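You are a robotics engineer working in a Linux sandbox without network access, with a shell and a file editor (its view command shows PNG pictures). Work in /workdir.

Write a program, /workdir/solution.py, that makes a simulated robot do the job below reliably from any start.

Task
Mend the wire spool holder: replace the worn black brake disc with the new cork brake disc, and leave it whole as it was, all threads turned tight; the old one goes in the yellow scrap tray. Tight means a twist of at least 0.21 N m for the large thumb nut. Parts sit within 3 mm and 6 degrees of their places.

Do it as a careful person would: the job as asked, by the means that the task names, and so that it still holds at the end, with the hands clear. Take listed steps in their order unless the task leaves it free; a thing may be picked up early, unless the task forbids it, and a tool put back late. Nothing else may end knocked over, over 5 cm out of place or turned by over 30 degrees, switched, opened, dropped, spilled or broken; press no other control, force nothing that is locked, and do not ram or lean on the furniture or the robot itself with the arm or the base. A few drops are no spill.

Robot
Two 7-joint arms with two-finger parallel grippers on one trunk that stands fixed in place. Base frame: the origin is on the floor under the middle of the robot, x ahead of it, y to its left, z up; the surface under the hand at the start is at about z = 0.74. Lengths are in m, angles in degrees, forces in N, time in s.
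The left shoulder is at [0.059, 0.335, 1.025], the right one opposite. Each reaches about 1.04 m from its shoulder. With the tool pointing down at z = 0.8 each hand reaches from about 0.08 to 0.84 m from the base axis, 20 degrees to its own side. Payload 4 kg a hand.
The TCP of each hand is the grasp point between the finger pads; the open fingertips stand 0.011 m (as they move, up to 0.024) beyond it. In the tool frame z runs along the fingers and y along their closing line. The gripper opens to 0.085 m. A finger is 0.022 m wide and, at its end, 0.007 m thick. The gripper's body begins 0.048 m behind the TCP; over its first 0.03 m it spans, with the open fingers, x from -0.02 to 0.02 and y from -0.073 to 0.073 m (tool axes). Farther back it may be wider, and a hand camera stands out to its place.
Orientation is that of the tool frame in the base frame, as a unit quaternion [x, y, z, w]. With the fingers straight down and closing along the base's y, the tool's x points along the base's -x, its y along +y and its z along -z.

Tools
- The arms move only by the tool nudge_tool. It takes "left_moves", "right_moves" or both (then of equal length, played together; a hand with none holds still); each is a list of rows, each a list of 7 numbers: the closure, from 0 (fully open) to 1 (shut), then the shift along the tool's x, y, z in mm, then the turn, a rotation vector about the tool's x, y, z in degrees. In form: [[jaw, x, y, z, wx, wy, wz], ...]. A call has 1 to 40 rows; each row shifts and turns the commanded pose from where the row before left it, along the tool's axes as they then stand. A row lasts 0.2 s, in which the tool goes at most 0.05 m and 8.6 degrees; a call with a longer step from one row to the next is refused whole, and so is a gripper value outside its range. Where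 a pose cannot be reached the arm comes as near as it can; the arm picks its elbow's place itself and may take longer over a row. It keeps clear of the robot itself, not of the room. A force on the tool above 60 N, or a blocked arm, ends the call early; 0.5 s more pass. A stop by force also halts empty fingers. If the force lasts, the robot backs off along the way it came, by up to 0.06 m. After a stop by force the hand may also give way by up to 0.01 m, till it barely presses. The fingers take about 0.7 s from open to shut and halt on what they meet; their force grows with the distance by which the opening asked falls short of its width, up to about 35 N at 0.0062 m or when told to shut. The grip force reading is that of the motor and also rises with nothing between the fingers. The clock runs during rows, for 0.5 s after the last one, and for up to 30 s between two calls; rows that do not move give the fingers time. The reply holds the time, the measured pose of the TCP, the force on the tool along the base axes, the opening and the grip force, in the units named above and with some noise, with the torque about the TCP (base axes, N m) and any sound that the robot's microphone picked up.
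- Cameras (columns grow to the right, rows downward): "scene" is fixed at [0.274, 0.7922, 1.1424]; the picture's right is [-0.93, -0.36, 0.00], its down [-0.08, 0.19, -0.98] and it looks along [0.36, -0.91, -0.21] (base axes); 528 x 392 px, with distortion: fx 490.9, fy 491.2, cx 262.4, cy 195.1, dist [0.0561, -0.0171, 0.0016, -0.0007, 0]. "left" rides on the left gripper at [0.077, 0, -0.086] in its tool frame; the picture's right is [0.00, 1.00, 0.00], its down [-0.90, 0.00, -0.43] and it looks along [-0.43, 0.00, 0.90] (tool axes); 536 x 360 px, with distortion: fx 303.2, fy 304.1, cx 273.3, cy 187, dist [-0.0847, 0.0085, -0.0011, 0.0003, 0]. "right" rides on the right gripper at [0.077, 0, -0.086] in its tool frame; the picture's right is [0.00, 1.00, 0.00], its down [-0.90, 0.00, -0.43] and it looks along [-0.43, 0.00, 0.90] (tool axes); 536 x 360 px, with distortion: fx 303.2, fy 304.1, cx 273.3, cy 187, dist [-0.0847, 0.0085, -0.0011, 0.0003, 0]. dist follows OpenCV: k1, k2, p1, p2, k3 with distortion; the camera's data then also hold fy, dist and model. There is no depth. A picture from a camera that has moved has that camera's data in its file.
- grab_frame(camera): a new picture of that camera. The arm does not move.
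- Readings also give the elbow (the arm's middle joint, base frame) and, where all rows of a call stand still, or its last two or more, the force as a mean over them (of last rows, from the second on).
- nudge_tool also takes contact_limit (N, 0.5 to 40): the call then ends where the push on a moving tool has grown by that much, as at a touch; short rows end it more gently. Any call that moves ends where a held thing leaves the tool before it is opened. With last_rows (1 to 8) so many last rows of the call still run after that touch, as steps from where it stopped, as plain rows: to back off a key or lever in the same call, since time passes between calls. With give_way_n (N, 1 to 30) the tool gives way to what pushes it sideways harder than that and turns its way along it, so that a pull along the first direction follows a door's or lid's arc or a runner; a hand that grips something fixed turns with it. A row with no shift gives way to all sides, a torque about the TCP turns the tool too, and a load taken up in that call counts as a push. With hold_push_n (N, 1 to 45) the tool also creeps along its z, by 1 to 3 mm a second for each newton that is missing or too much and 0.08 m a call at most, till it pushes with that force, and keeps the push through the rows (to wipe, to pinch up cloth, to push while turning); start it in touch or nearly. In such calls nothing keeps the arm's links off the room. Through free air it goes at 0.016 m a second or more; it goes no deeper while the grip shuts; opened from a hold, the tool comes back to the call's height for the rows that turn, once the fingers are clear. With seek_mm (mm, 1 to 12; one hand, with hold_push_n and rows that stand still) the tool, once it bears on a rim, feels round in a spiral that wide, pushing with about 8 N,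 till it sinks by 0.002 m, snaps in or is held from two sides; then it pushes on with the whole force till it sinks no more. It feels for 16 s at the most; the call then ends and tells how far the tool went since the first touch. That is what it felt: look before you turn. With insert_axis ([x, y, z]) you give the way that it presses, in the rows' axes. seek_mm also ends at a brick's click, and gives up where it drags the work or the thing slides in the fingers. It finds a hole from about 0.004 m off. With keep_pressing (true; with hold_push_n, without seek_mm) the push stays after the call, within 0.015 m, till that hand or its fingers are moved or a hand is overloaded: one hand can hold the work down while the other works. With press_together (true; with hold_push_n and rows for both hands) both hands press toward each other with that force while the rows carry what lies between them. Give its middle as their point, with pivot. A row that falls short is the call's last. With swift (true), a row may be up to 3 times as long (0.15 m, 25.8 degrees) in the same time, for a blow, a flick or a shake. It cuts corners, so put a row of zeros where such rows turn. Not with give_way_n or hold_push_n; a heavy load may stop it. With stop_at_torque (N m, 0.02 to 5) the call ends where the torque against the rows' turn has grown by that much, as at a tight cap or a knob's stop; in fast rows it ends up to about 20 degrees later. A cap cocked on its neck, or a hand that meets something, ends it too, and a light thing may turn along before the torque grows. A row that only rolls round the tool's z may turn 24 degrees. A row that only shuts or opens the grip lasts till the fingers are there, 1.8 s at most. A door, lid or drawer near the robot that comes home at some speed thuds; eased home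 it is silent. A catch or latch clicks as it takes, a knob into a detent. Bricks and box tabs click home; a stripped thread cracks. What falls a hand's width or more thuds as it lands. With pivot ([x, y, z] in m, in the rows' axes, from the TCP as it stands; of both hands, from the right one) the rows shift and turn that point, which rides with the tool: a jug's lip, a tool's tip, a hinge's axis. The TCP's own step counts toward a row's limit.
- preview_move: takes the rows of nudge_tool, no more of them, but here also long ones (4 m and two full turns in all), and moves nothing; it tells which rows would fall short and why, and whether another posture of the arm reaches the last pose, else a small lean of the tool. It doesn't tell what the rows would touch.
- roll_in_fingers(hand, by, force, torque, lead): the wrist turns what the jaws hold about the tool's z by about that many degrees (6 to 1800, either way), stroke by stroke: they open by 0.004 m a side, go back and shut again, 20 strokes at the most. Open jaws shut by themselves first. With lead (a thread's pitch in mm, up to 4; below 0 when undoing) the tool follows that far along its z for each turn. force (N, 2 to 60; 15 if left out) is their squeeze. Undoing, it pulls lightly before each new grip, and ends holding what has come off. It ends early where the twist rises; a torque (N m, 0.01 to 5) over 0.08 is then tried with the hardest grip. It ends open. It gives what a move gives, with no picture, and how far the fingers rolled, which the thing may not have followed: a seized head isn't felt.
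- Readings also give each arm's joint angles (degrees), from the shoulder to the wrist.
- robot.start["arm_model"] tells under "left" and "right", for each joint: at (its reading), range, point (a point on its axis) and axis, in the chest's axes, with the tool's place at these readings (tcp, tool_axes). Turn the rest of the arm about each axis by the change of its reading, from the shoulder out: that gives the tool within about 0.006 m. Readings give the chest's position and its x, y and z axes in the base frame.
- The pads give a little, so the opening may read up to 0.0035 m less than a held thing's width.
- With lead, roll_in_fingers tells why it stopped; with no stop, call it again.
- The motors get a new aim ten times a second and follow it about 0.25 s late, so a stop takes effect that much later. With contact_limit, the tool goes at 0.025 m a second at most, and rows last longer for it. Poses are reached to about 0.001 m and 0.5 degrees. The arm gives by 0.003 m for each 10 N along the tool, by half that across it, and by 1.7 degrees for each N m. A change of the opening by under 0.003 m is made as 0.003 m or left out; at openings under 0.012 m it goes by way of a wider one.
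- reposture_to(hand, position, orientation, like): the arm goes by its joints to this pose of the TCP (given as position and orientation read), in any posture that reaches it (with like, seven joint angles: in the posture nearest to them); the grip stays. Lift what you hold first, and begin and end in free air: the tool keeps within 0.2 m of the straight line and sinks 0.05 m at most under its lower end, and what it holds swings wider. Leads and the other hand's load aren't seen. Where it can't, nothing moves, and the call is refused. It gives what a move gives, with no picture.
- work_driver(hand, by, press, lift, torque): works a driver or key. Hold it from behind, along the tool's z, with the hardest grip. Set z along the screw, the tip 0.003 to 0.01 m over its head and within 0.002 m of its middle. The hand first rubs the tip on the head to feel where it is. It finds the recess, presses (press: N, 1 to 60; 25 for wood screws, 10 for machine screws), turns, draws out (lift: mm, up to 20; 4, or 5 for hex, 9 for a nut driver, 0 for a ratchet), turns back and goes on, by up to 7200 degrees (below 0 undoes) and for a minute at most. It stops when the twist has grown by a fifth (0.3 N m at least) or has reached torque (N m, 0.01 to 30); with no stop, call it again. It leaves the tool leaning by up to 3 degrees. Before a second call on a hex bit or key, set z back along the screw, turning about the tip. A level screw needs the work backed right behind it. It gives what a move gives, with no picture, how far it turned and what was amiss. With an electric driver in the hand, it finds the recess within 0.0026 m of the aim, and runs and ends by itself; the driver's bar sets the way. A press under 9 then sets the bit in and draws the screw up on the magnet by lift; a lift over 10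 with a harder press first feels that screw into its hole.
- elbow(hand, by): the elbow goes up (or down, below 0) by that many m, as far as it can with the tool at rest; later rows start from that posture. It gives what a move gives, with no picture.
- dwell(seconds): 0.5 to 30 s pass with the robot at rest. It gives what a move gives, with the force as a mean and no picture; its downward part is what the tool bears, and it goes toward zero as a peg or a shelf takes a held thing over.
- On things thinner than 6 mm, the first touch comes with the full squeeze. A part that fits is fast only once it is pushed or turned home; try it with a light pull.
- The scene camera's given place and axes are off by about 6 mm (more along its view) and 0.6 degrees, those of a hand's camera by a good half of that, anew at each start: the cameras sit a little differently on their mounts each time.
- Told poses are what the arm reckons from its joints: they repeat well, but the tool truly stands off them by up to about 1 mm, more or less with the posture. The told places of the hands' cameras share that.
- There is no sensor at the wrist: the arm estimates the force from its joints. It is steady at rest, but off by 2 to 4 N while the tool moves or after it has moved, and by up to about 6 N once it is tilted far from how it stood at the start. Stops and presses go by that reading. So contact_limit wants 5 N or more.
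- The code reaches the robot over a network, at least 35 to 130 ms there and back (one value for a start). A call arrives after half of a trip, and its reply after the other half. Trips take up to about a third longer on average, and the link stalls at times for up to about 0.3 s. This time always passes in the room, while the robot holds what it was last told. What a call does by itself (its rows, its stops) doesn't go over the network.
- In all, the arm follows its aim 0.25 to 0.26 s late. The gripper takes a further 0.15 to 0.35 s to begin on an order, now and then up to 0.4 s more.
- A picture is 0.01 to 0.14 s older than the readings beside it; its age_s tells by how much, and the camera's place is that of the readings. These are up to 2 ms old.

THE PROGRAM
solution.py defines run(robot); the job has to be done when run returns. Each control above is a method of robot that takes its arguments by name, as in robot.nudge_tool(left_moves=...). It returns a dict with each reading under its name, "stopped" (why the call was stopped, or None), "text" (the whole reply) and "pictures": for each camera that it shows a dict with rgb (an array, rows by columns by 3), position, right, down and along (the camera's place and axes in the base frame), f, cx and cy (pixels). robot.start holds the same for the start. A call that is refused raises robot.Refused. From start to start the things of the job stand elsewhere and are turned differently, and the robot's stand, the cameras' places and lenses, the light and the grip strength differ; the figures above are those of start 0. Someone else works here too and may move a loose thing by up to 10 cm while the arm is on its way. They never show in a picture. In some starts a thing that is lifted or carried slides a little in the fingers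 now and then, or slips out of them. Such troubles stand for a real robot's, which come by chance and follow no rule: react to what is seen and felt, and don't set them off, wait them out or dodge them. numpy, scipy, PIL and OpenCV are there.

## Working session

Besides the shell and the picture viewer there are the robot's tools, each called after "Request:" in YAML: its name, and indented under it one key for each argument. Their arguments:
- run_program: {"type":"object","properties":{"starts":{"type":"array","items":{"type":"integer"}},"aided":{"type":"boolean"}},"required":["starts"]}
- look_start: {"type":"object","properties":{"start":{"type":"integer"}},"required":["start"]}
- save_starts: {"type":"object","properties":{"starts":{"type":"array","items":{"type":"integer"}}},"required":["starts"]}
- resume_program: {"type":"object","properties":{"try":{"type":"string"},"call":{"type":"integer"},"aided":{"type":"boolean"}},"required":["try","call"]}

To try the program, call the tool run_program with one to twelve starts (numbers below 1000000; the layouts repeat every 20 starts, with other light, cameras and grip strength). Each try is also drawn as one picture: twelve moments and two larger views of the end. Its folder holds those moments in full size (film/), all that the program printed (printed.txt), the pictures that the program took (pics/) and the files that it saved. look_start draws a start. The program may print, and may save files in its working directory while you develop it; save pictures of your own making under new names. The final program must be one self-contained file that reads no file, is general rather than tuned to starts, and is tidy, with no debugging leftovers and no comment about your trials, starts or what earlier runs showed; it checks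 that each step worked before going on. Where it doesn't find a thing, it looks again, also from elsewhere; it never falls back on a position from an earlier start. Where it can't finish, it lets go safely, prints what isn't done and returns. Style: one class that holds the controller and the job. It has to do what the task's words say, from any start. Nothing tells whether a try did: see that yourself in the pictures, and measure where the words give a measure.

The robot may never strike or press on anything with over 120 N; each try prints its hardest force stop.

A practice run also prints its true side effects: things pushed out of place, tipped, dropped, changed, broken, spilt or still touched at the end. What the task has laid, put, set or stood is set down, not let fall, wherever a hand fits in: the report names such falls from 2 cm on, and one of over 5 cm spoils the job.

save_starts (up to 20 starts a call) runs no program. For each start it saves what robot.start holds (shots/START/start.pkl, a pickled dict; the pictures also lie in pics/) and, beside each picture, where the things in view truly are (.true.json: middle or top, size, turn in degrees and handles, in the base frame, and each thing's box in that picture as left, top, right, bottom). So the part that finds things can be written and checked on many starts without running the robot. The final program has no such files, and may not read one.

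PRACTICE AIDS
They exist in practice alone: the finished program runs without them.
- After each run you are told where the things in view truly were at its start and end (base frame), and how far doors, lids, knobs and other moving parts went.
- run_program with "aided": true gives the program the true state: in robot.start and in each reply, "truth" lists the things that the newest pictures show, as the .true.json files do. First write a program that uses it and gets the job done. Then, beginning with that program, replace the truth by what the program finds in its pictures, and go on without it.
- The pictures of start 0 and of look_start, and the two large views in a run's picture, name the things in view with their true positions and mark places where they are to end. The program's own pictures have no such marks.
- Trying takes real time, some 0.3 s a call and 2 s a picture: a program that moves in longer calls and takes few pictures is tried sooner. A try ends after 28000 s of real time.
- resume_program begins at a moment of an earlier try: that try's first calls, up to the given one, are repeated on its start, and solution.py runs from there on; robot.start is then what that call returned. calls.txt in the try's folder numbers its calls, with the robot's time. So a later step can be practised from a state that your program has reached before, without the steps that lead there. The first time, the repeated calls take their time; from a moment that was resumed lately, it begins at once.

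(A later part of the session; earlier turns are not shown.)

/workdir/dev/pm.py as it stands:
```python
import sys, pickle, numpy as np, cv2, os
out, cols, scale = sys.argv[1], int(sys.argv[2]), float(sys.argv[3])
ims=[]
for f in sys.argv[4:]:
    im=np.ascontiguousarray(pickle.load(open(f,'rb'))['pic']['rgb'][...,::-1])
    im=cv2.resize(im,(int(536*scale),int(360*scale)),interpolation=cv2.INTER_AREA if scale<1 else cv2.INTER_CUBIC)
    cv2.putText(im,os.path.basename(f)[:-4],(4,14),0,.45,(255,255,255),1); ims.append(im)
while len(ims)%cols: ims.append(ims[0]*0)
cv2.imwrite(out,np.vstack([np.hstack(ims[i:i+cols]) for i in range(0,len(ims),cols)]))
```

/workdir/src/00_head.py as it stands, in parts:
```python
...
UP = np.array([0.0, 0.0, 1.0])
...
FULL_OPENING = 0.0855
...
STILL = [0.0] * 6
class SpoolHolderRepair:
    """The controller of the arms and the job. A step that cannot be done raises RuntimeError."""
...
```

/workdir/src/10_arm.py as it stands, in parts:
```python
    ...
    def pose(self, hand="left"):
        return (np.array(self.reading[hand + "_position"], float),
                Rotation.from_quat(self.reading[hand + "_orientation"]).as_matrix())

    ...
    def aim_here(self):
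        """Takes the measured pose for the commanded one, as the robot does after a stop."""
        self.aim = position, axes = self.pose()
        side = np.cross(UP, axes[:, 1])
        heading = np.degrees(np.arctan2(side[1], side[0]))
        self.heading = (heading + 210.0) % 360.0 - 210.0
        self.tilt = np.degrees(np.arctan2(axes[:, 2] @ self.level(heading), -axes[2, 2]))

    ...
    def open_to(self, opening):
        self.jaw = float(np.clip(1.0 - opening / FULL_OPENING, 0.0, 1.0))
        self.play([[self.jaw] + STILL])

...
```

View /workdir/v/m0.png

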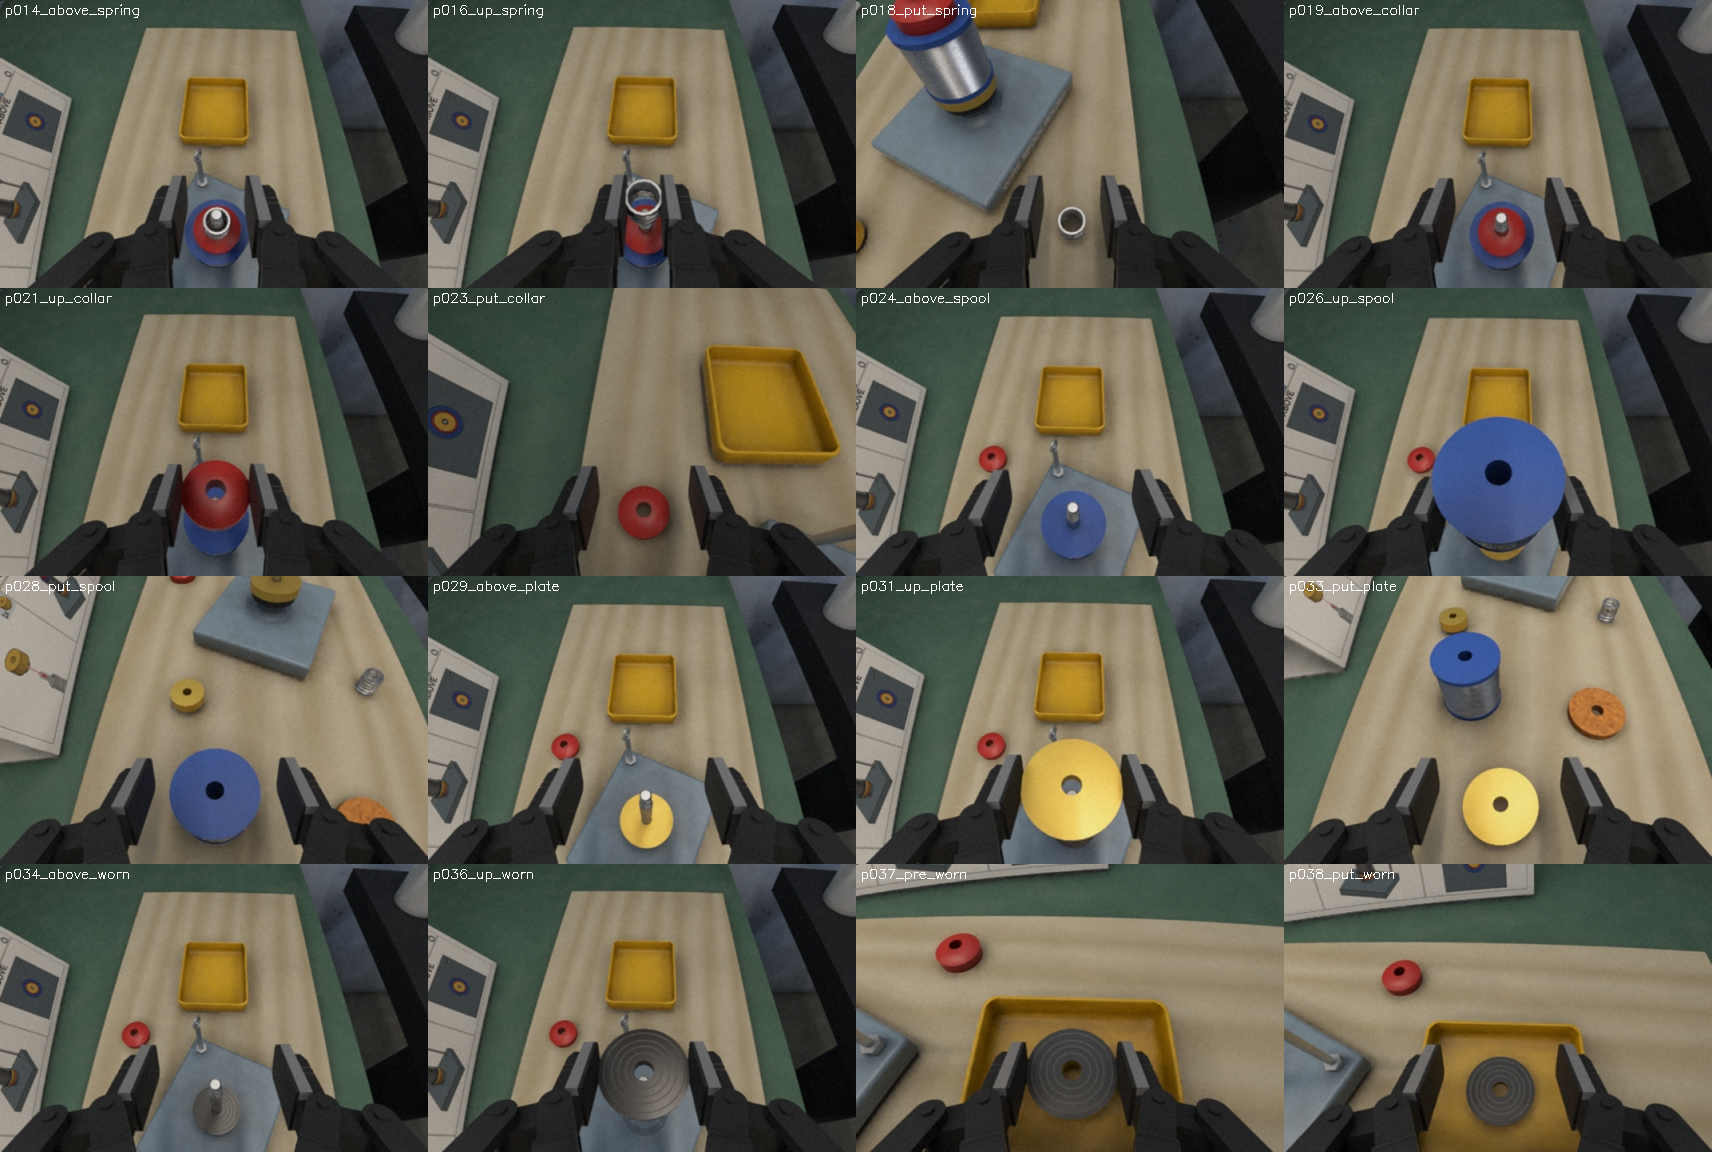

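View /workdir/v/m1.png

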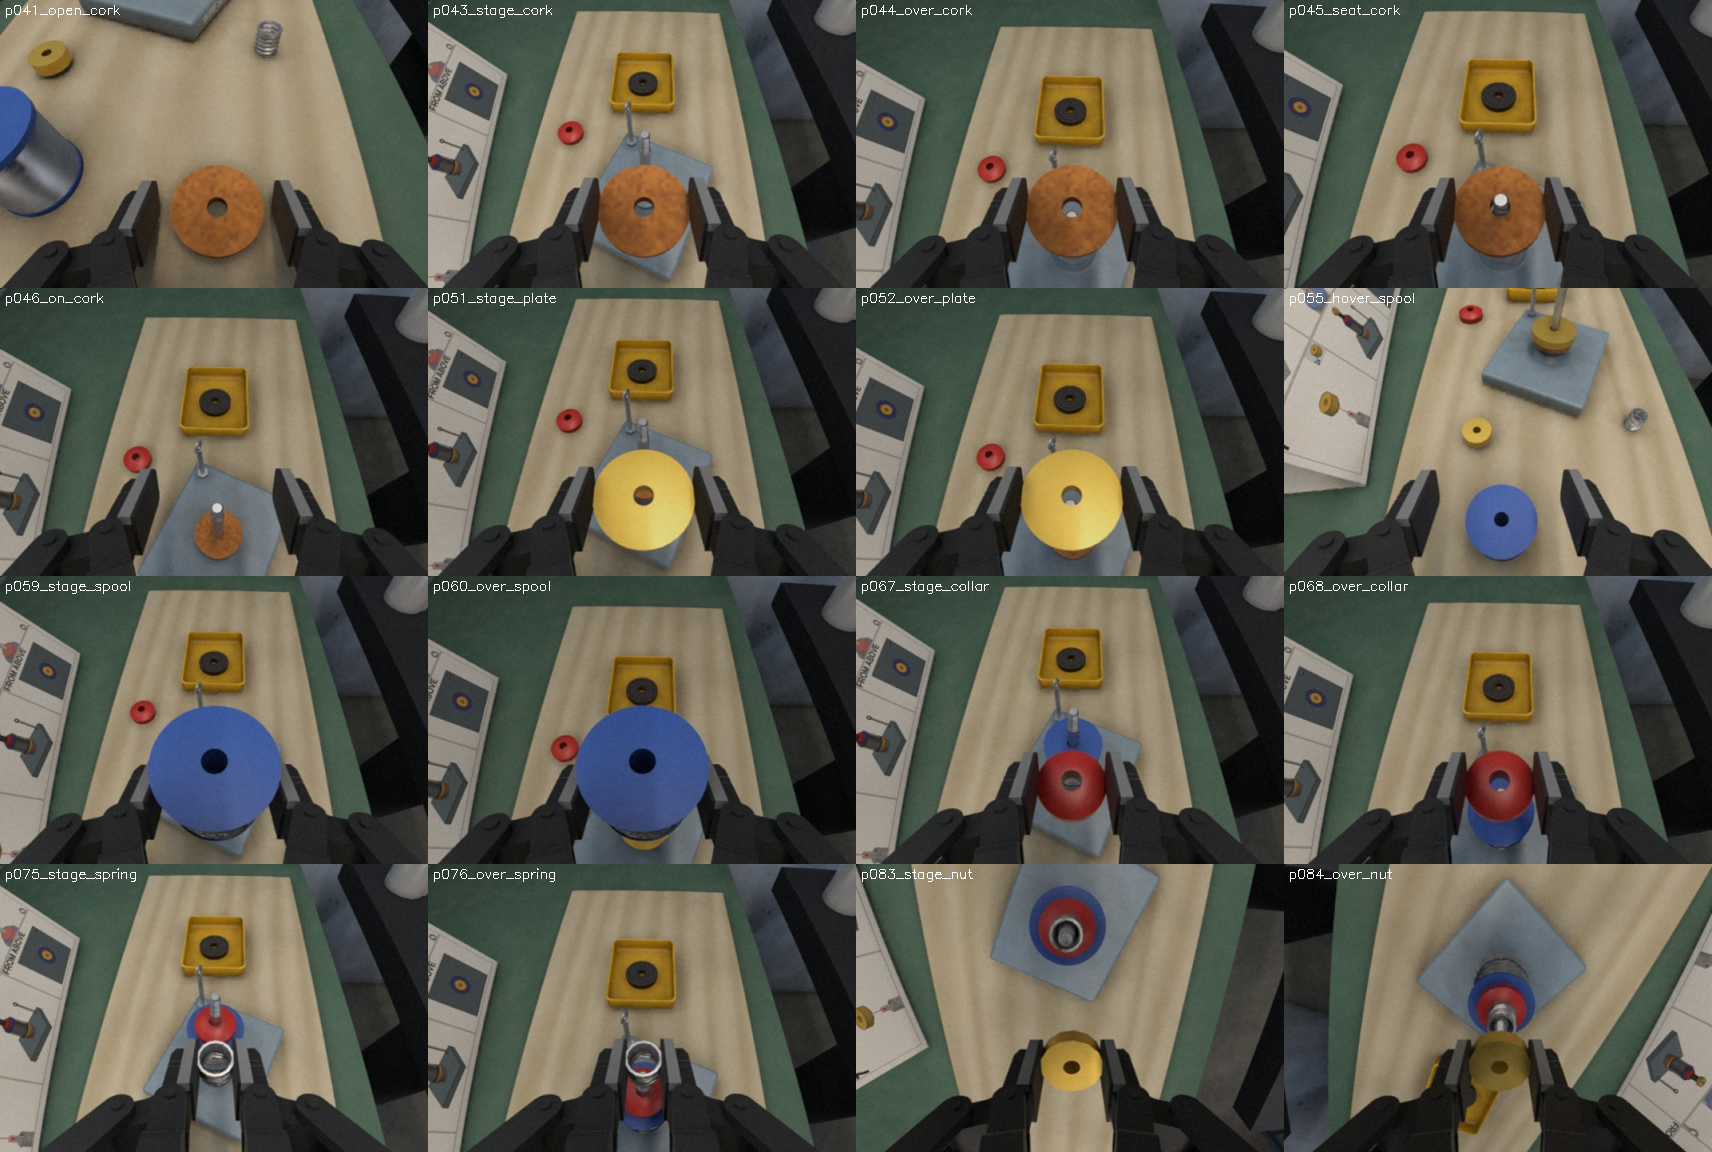

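```bash
cd /workdir && python3 - <<'E'
import pickle,numpy as np,cv2,glob
def proj(P,X):
    d=X-np.array(P['position']); c=np.array([d@P['right'],d@P['down'],d@P['along']])
    return cv2.projectPoints(c[None],np.zeros(3),np.zeros(3),np.array([[P['f'],0,P['cx']],[0,P['fy'],P['cy']],[0,0,1.]]),np.array(P['dist']))[0].ravel(), c[2]
C=[]
for f in sorted(glob.glob('runs/010_start1*/p*.pkl')+glob.glob('runs/010_start14/p*.pkl')):
    D=pickle.load(open(f,'rb')); P=D['pic']
    if D['cam']!='left' or len(D['stack'])>3 or D['held']: continue
    c=np.array(D['truth']['spool holder foot']['centre']); c[2]=.895
    u,z=proj(P,c); d=c-P['position']; ang=np.degrees(np.arccos(abs(d[2])/np.linalg.norm(d)))
    if z>0 and 30<u[0]<506 and 25<u[1]<320 and ang>35: C.append((z,f,u,ang,P))
C.sort(key=lambda c:c[0]); ims=[]
for z,f,u,ang,P in C[:4]:
    print(f,z,ang); k=40
    im=cv2.getRectSubPix(np.ascontiguousarray(P['rgb'][...,::-1]),(2*k,2*k),tuple(u)); ims.append(cv2.resize(im,None,fx=4,fy=4,interpolation=cv2.INTER_CUBIC))
D=pickle.load(open('runs/010_start1/p045_seat_cork.pkl','rb')); ims.append(cv2.resize(np.ascontiguousarray(D['pic']['rgb'][215:295,230:310,::-1]),None,fx=4,fy=4,interpolation=cv2.INTER_CUBIC)); print(D['truth']['cork brake disc'], D['truth']['spool holder foot'])
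cv2.imwrite('v/m0.png',np.hstack(ims))
E
grep -n "" runs/010_start1/calls.txt | sed -n '160,182p' | cut -c1-150
```

```text
{'name': 'cork brake disc', 'centre': [0.503, 0.09, 0.891], 'size': [0.05, 0.05, 0.008], 'yaw': -7.0, 'tilt': 4, 'foot_top_z': [0.885, 0.897]} {'name': 'spool holder foot', 'centre': [0.502, 0.091, 0.831], 'size': [0.15, 0.13, 0.158], 'yaw': -115.0, 'tilt': 0, 'foot_top_z': [0.752, 0.91]}
160:160 236.5 s grab_frame
161:161 237.6 s dwell
162:162 237.7 s grab_frame
163:163 238.6 s nudge_tool
164:164 239.6 s nudge_tool
165:165 240.6 s nudge_tool
166:166 241.6 s nudge_tool
167:167 241.7 s grab_frame
168:168 243.3 s nudge_tool
169:169 243.4 s grab_frame
170:170 244.2 s nudge_tool
171:171 246.8 s nudge_tool
172:172 246.9 s grab_frame
173:173 248.1 s nudge_tool
174:174 248.1 s grab_frame
175:175 249.7 s nudge_tool
176:176 250.6 s nudge_tool
177:177 251.6 s nudge_tool
178:178 252.6 s nudge_tool
179:179 255.1 s nudge_tool
180:180 255.1 s grab_frame
181:181 256.1 s nudge_tool
182:182 257.2 s nudge_tool
```

View /workdir/v/m0.png

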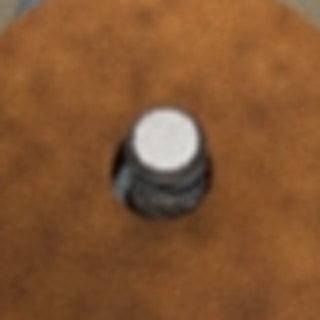

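```bash
cd /workdir && python3 - <<'E'
import pickle,numpy as np,cv2,glob
def proj(P,X):
    d=X-np.array(P['position']); c=np.array([d@P['right'],d@P['down'],d@P['along']])
    return cv2.projectPoints(c[None],np.zeros(3),np.zeros(3),np.array([[P['f'],0,P['cx']],[0,P['fy'],P['cy']],[0,0,1.]]),np.array(P['dist']))[0].ravel(), c[2]
C=[]
for f in sorted(glob.glob('runs/010_start*/p*.pkl')+glob.glob('runs/006_start0/*.pkl')):
    try:
        D=pickle.load(open(f,'rb')); P=D['pic']
        if len(D.get('stack',[]))>3: continue
        c=np.array(D['truth']['spool holder foot']['centre']); c[2]=.895
    except Exception as e: continue
    u,z=proj(P,c); d=c-P['position']; ang=np.degrees(np.arccos(abs(d[2])/np.linalg.norm(d)))
    if z>0 and 20<u[0]<516 and 15<u[1]<200 and ang>20 and P['f']<400: C.append((z/np.sin(np.radians(ang)),f,u,ang,P))
C.sort(key=lambda c:c[0]); ims=[]
for z,f,u,ang,P in C[:5]:
    print(f,z,ang); k=40
    im=cv2.getRectSubPix(np.ascontiguousarray(P['rgb'][...,::-1]),(2*k,2*k),tuple(u)); ims.append(cv2.resize(im,None,fx=4,fy=4,interpolation=cv2.INTER_CUBIC))
cv2.imwrite('v/m0.png',np.hstack(ims))
E
```

```text
runs/010_start14/p045_seat_cork.pkl 0.05031572670096571 54.62779072657071
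runs/010_start14/p035_closed_worn.pkl 0.051248713108743946 53.08064001719088
runs/006_start0/i_disc.pkl 0.051456072843472124 52.74744852386096
runs/010_start16/p035_closed_worn.pkl 0.05184560569762288 52.69778533363653
runs/010_start1/p035_closed_worn.pkl 0.05258709207378931 52.67708713914128
```

View /workdir/v/m0.png

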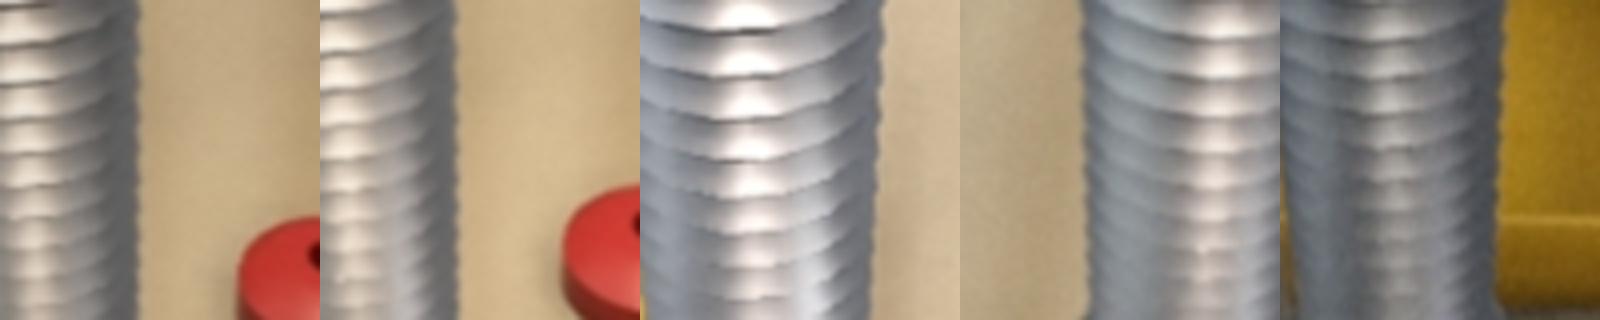

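```bash
cd /workdir && python3 dev/pm.py v/m0.png 3 1 runs/010_start1/p035* runs/010_start14/p045* runs/010_start1/p053*; python3 - <<'E'
import pickle,numpy as np
for f in ('runs/010_start1/p035_closed_worn.pkl','runs/010_start14/p045_seat_cork.pkl'):
    D=pickle.load(open(f,'rb')); print(D['pic']['position'],D['pic']['along'],D['truth']['spool holder foot']['centre'])
E
```

```text
[0.5019 0.1272 0.9226] [ 0.0043 -0.4909 -0.8713] [0.502, 0.091, 0.831]
[0.5826 0.1979 0.9212] [ 0.0011 -0.4948 -0.8691] [0.582, 0.161, 0.831]
```

View /workdir/v/m0.png

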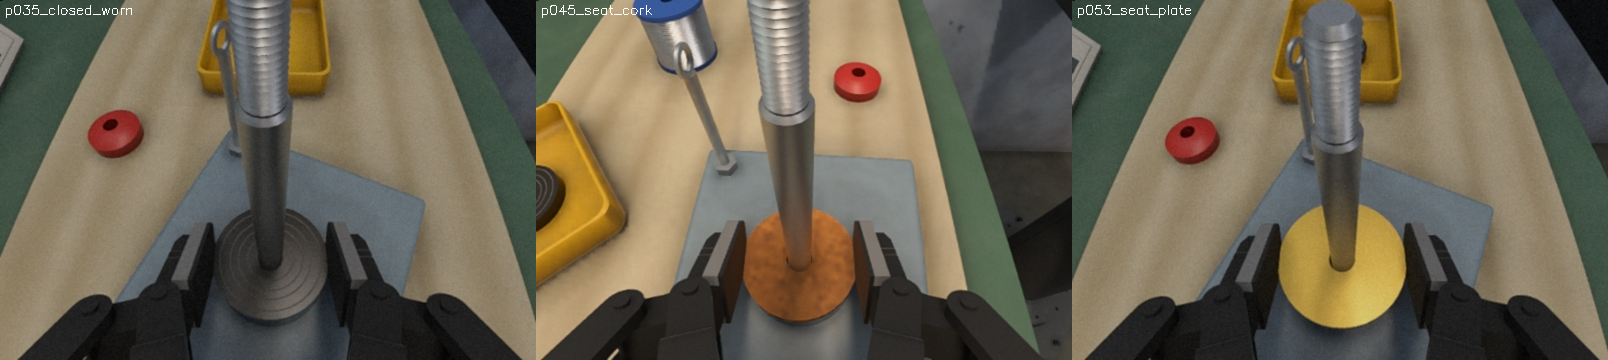

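```bash
cd /workdir && cat > dev/tail.py <<'E'

    def log(self, *a):
        print(self.reading['clock'], *a)
    _call = call
    def call(self, control, **kw):
        rep = self._call(control, **kw)
        if control != 'grab_frame':
            self.log(control, len(kw.get('left_moves', [])), rep['left_position'], 'F', rep['left_force'], 'T', rep['left_wrist_torque'], 'w', rep['left_gripper_width'], (rep['stopped'] or '')[:150], *[(k, rep[k]) for k in rep if k not in self.robot.start and k not in ('left_mean force', 'truth', 'right_mean force', 'pictures') and 'stopped in' not in k])
        return rep
    def true(self, n):
        return [t for t in self.call('grab_frame', camera='left')['truth'] if t['name'] == n]
np.set_printoptions(suppress=True, precision=4, linewidth=200)
def run(robot):
    job = SpoolHolderRepair(robot)
    job.aim_here()
    job.go()
E
cat > dev/e7.py <<'E'

    def go(self):
        self.jaw = 1.
        R = self.pose()[1]
        for i in range(2):
            self.call('nudge_tool', left_moves=[[1.] + STILL]*5, hold_push_n=5, seek_mm=2, insert_axis=list(R.T @ -UP))
            print(self.true('cork brake disc'))
E
cat src/00_head.py src/10_arm.py dev/e7.py dev/tail.py > solution.py; tail -8 runs/010_start1/calls.txt
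```

```text
351 471.4 s nudge_tool
352 472.2 s nudge_tool
353 473.4 s nudge_tool
354 473.5 s grab_frame
355 476.6 s nudge_tool
356 496.0 s roll_in_fingers
357 496.1 s grab_frame
358 497.0 s nudge_tool
```

Request:
resume_program:
  try: "010_start1"
  call: 179
  aided: true

```text
start 1: the program ran to its end; ended at 283 s after 4 calls; force stops 0; side effects: brake disc is still touched; picture: runs/011_start1/film.png
truly, at the start (base frame, m): spool holder foot middle [0.502, 0.091, 0.831], turned -115.0 degrees; cork brake disc middle [0.455, 0.331, 0.756], turned -7.0 degrees; brass carrier plate middle [0.502, 0.091, 0.8], turned -115.0 degrees; small blue spool middle [0.502, 0.091, 0.831], turned -115.0 degrees; red clamp collar middle [0.502, 0.091, 0.864], turned -115.0 degrees; brake spring middle [0.502, 0.091, 0.882], turned -115.0 degrees; large thumb nut middle [0.502, 0.091, 0.9], turned -115.0 degrees; worn black brake disc middle [0.502, 0.091, 0.792], turned -115.0 degrees; scrap tray top [0.506, -0.109, 0.756], turned -92.0 degrees; spool holder board middle [0.513, 0.081, 0.746], turned -92.0 degrees; yellow scrap tray middle [0.506, -0.109, 0.764], turned -92.0 degrees
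truly, at the end (base frame, m): spool holder foot middle [0.502, 0.091, 0.831], turned -115.0 degrees; cork brake disc middle [0.502, 0.091, 0.792], turned -13.0 degrees; brass carrier plate middle [0.54, 0.41, 0.756], turned -115.0 degrees; small blue spool middle [0.566, 0.309, 0.778], turned -115.0 degrees; red clamp collar middle [0.615, -0.012, 0.759], turned -115.0 degrees; brake spring middle [0.413, 0.195, 0.763], turned -114.0 degrees; large thumb nut middle [0.593, 0.209, 0.759], turned 124.0 degrees; worn black brake disc middle [0.507, -0.108, 0.76], turned -25.0 degrees; scrap tray top [0.506, -0.109, 0.756], turned -92.0 degrees; spool holder board middle [0.513, 0.081, 0.746], turned -92.0 degrees; yellow scrap tray middle [0.506, -0.109, 0.764], turned -92.0 degrees; spool holder leaflet middle [0.834, 0.067, 0.873], turned -83.0 degrees
263.6 nudge_tool 5 [0.5022, 0.1001, 0.8336] F [-2.7, 1.9, 0.2] T [-0.32, -0.24, 0.41] w 0.0493  ('the left tool went since the first touch', [-0.0001, 0.0005, -0.0751])
[{'name': 'cork brake disc', 'centre': [0.502, 0.09, 0.816], 'size': [0.05, 0.05, 0.008], 'yaw': -8.0, 'tilt': 5, 'foot_top_z': [0.81, 0.822]}]
283.3 nudge_tool 5 [0.5024, 0.1022, 0.8096] F [-6.7, -4.3, 3.1] T [-0.38, -0.08, 0.22] w 0.0484  ('the left tool went since the first touch', [0.0, 0.0019, -0.0007])
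[{'name': 'cork brake disc', 'centre': [0.502, 0.091, 0.792], 'size': [0.05, 0.05, 0.008], 'yaw': -13.0, 'tilt': 0, 'foot_top_z': [0.788, 0.796]}]
```

```bash
cd /workdir && cat > dev/e7.py <<'E'

    def steps(self, tag, n, d):
        o = []
        for i in range(n):
            rep = self._call('nudge_tool', left_moves=[[self.jaw, 0, 0, 0, 0, 0, d]] + [[self.jaw] + STILL]*2)
            self.aim_here()
            o.append('%.0f:%.2f' % (self.heading, rep['left_wrist_torque'][2]) + ('!' + rep['stopped'][:40] if rep['stopped'] else '') + ''.join(' ' + str(rep[k]) for k in rep if 'sound' in k or 'hear' in k))
        print(tag, *o, self.true('large thumb nut')[0]['yaw'])
    def go(self):
        self.jaw = 1 - 0.046/FULL_OPENING
        self.steps('free cw', 5, 3.)
        self.steps('free ccw', 5, -3.)
        self.open_to(0.)
        self.steps('undo', 25, -3.)
        self.steps('undo', 6, -15.)
        self.steps('do', 6, 15.)
        self.steps('do', 25, 3.)
        self.steps('more', 20, 3.)
        self.steps('more', 20, 3.)
E
cat src/00_head.py src/10_arm.py dev/e7.py dev/tail.py > solution.py
```

```text
(no output)
```

Request:
resume_program:
  try: "010_start1"
  call: 356
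  aided: true

```text
start 1: the program ran to its end; ended at 631 s after 121 calls; force stops 0; side effects: spool nut is still touched; picture: runs/012_start1/film.png
truly, at the start (base frame, m): spool holder foot middle [0.502, 0.091, 0.831], turned -115.0 degrees; cork brake disc middle [0.455, 0.331, 0.756], turned -7.0 degrees; brass carrier plate middle [0.502, 0.091, 0.8], turned -115.0 degrees; small blue spool middle [0.502, 0.091, 0.831], turned -115.0 degrees; red clamp collar middle [0.502, 0.091, 0.864], turned -115.0 degrees; brake spring middle [0.502, 0.091, 0.882], turned -115.0 degrees; large thumb nut middle [0.502, 0.091, 0.9], turned -115.0 degrees; worn black brake disc middle [0.502, 0.091, 0.792], turned -115.0 degrees; scrap tray top [0.506, -0.109, 0.756], turned -92.0 degrees; spool holder board middle [0.513, 0.081, 0.746], turned -92.0 degrees; yellow scrap tray middle [0.506, -0.109, 0.764], turned -92.0 degrees
truly, at the end (base frame, m): spool holder foot middle [0.502, 0.091, 0.831], turned -115.0 degrees; cork brake disc middle [0.502, 0.091, 0.792], turned -11.0 degrees; brass carrier plate middle [0.502, 0.091, 0.801], turned -115.0 degrees; small blue spool middle [0.502, 0.091, 0.831], turned -116.0 degrees; red clamp collar middle [0.502, 0.091, 0.864], turned -115.0 degrees; brake spring middle [0.502, 0.092, 0.882], turned -115.0 degrees; large thumb nut middle [0.501, 0.091, 0.9], turned -63.0 degrees; worn black brake disc middle [0.507, -0.108, 0.76], turned -25.0 degrees; scrap tray top [0.506, -0.109, 0.756], turned -92.0 degrees; spool holder board middle [0.513, 0.081, 0.746], turned -92.0 degrees; yellow scrap tray middle [0.506, -0.109, 0.764], turned -92.0 degrees; spool holder leaflet middle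 [0.834, 0.067, 0.873], turned -83.0 degrees
free cw -167:0.01 -170:0.02 -173:0.10 -176:0.14 -179:0.08 -57.0
free ccw -176:-0.01 -173:0.01 -170:0.03 -167:-0.03 -164:0.05 -57.0
509.5 nudge_tool 1 [0.503, 0.0912, 0.9159] F [3.2, 0.9, 2.2] T [-0.27, 0.36, 0.24] w 0.0312  ("left joints allow a turn about the tool's z of", [90.0, -360.0])
undo -162:-0.32 -159:-0.30 -156:-0.14 -153:-0.47 -149:-0.41 -147:-0.22 -144:-0.09 -140:-0.19 -138:-0.23 -135:-0.08 -131:-0.16 -128:-0.14 -125:-0.13 -123:-0.01 -119:-0.13 -116:-0.06 -114:0.00 -110:0.00 -107:-0.02 -104:0.05 -101:0.07 -98:-0.08 -95:-0.13 -92:-0.15 -89:-0.12 14.0
undo -74:-0.02 -59:0.05 -45:0.06 -29:-0.10 -14:-0.08 0:-0.04 104.0
do -14:0.03 -29:-0.01 -44:0.02 -59:0.05 -74:0.07 -89:0.04 14.0
do -92:-0.03 -95:0.05 -98:-0.04 -101:-0.04 -104:-0.05 -107:-0.04 -110:-0.01 -113:0.02 -116:0.12 -119:0.07 -122:0.02 -125:0.00 -128:0.13 -131:0.01 -134:0.08 -137:0.12 -140:0.13 -143:0.21 -146:0.20 -149:0.27 -152:0.25 -155:0.08 -158:0.50 -161:0.35 -163:0.55 -55.0
more -166:0.33 -170:0.29 -173:0.36 -176:0.21 -179:0.28 -182:0.16 -185:0.15 -188:-0.13 -191:0.24 -193:0.27 -197:0.29 -199:0.46 -203:0.41 -206:0.38 -209:0.35 148:0.33 145:0.13 142:-0.04 139:0.20 136:0.20 -60.0
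more 134:0.43 131:0.22 128:0.22 124:0.43 121:0.42 118:0.15 115:0.19 112:0.31 109:0.06 106:0.16 103:0.23 101:0.25 101:0.16 100:0.22 100:0.15 100:0.22 100:0.16 100:0.23 99:0.42 99:0.35 -63.0
```

```bash
cd /workdir && cat > dev/col.py <<'E'
import pickle,numpy as np,cv2,glob,json,sys
import matplotlib
E
python3 dev/col.py; cat > dev/col.py <<'E'
import pickle,numpy as np,cv2,glob,json,sys,collections
np.set_printoptions(precision=2,suppress=True,linewidth=200)
def proj(P,X):
    d=X-np.array(P['position']); c=np.column_stack([d@P['right'],d@P['down'],d@P['along']])
    u=cv2.projectPoints(c,np.zeros(3),np.zeros(3),np.array([[P['f'],0,P['cx']],[0,P['fy'],P['cy']],[0,0,1.]]),np.array(P['dist']))[0].reshape(-1,2)
    ok=(c[:,2]>0.02)&(np.hypot(c[:,0],c[:,1])<1.2*c[:,2])&(u[:,0]>2)&(u[:,0]<533)&(u[:,1]>2)&(u[:,1]<(230 if P['f']<400 else 380))|(c[:,2]>0.02)&(abs(u[:,0]-270)<30)&(u[:,1]>2)&(u[:,1]<350)
    return u[ok]
def chroma(c):
    l=np.log(c+6.); return np.stack([l[...,0]-l[...,1], l[...,2]-l[...,1], l.mean(-1)],-1)
def samp(P,X):
    u=proj(P,X).round().astype(int)
    if len(u)<len(X)*.6: return None
    return np.median(chroma(cv2.blur(P['rgb'],(3,3))[u[:,1],u[:,0]].astype(float)),0)
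a=np.radians(np.arange(0,360,15)); ring=np.column_stack([np.cos(a),np.sin(a),0*a])
N={'large thumb nut':(.011,.007),'brake spring':(.009,.011),'red clamp collar':(.013,.005),'small blue spool':(.02,.026),'brass carrier plate':(.017,.0045),'worn black brake disc':(.016,.004),'cork brake disc':(.016,.004),'scrap tray':(.037,0),'spool holder foot':(.055,-.059)}
S=collections.defaultdict(list)
for d in sorted(glob.glob('runs/010_*')):
    fs=sorted(glob.glob(d+'/p*.pkl')); D=pickle.load(open(fs[0],'rb'))
    C=chroma(D['pic']['rgb'].astype(float)).reshape(-1,3); m=np.array([.12,-.28])
    for r in (.2,.1,.06,.06): k=np.linalg.norm(C[:,:2]-m,axis=1)<r; w=np.median(C[k],0); m=w[:2]
    print(d,w,k.mean()); 
    g=(C[:,0]-w[0]<-.3)&(C[:,1]-w[1]<.25); S['bench'].append(np.median(C[g],0)-w)
    for f in fs:
        D=pickle.load(open(f,'rb'))
        if D['cam']!='left': continue
        for n,(r,h) in N.items():
            t=D['truth'].get(n)
            if not t: continue
            c=np.array(t.get('centre',t.get('top')))
            if n not in('scrap tray','spool holder foot') and np.hypot(*(c-D['truth']['spool holder foot']['centre'])[:2])<.01 and D['stack'] and not (D['stack'][-1].split()[0] in n): continue
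            s=samp(D['pic'],c+r*ring+[0,0,h])
            if s is not None: S[n].append(s-w)
for n,v in S.items(): print(n.ljust(24),len(v),*[np.percentile(np.array(v)[:,i],[5,25,50,75,95]) for i in range(3)])
for s in range(24):
    D=pickle.load(open(f'shots/{s}/start.pkl','rb')); C=chroma(D['pictures']['left']['rgb'].astype(float)).reshape(-1,3); m=np.array([.12,-.28])
    for r in (.2,.1,.06,.06): k=np.linalg.norm(C[:,:2]-m,axis=1)<r; w=np.median(C[k],0); m=w[:2]
    print(s,w,'%.2f'%k.mean(),end=' | ')
E
python3 dev/col.py
```

```text
runs/010_start1 [ 0.09 -0.19  4.97] 0.4150393864013267
runs/010_start14 [ 0.13 -0.25  5.1 ] 0.3467920812603648
runs/010_start16 [ 0.12 -0.2   5.12] 0.32185427031509123
runs/010_start8 [ 0.11 -0.23  5.05] 0.28786276948590384
bench                    4 [-0.33 -0.33 -0.33 -0.32 -0.32] [0.01 0.02 0.02 0.02 0.03] [-0.63 -0.6  -0.57 -0.55 -0.54]
large thumb nut          60 [0.03 0.06 0.07 0.1  0.12] [-0.58 -0.55 -0.54 -0.51 -0.43] [-0.58 -0.28 -0.19 -0.06  0.04]
cork brake disc          56 [0.26 0.33 0.34 0.35 0.36] [-0.49 -0.47 -0.45 -0.44 -0.4 ] [-0.53 -0.4  -0.33 -0.29 -0.16]
scrap tray               101 [0.16 0.17 0.17 0.18 0.18] [-1.11 -1.06 -0.97 -0.87 -0.79] [-0.58 -0.51 -0.44 -0.41 -0.36]
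spool holder foot        71 [-0.19 -0.18 -0.17 -0.16 -0.15] [0.23 0.23 0.24 0.25 0.25] [-0.38 -0.29 -0.23 -0.17 -0.12]
brake spring             54 [-0.07 -0.05 -0.01  0.07  0.11] [-0.54 -0.38  0.09  0.15  0.17] [-0.72 -0.58 -0.3  -0.1   0.04]
red clamp collar         67 [-0.01  0.72  0.92  1.02  1.05] [0.02 0.05 0.1  0.11 0.17] [-0.9  -0.76 -0.66 -0.55 -0.34]
small blue spool         30 [-0.56 -0.53 -0.48 -0.34 -0.3 ] [0.64 0.67 0.73 0.76 0.76] [-0.7  -0.54 -0.47 -0.4  -0.3 ]
brass carrier plate      26 [-0.31 -0.28 -0.04  0.03  0.08] [-0.52 -0.44 -0.31  0.61  0.64] [-1.24 -0.49 -0.32  0.09  0.24]
worn black brake disc    59 [-0.07 -0.05 -0.03 -0.02  0.04] [-0.43  0.14  0.15  0.16  0.17] [-1.12 -1.07 -1.02 -0.87 -0.05]
0 [ 0.12 -0.19  5.29] 0.31 | 1 [ 0.09 -0.19  5.04] 0.36 | 2 [ 0.09 -0.19  5.25] 0.21 | 3 [ 0.09 -0.14  5.29] 0.34 | 4 [ 0.08 -0.2   5.04] 0.23 | 5 [ 0.08 -0.2   5.17] 0.30 | 6 [ 0.07 -0.13  5.2 ] 0.23 | 7 [ 0.11 -0.21  5.22] 0.29 | 8 [ 0.05 -0.13  4.13] 0.32 | 9 [ 0.13 -0.23  5.16] 0.29 | 10 [ 0.1  -0.2   5.05] 0.29 | 11 [ 0.08 -0.17  5.24] 0.20 | 12 [ 0.09 -0.19  5.13] 0.32 | 13 [ 0.09 -0.18  5.14] 0.25 | 14 [ 0.08 -0.15  4.03] 0.31 | 15 [ 0.05 -0.08  4.23] 0.32 | 16 [ 0.12 -0.2   5.1 ] 0.25 | 17 [ 0.18 -0.23  5.16] 0.37 | 18 [ 0.07 -0.14  5.05] 0.31 | 19 [ 0.06 -0.2   5.07] 0.33 | 20 [ 0.07 -0.21  5.34] 0.26 | 21 [ 0.13 -0.2   5.21] 0.26 | 22 [ 0.01 -0.09  5.31] 0.26 | 23 [ 0.05 -0.22  5.01] 0.33 | Traceback (most recent call last):
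  File "/workdir/dev/col.py", line 2, in <module>
    import matplotlib
ModuleNotFoundError: No module named 'matplotlib'
```

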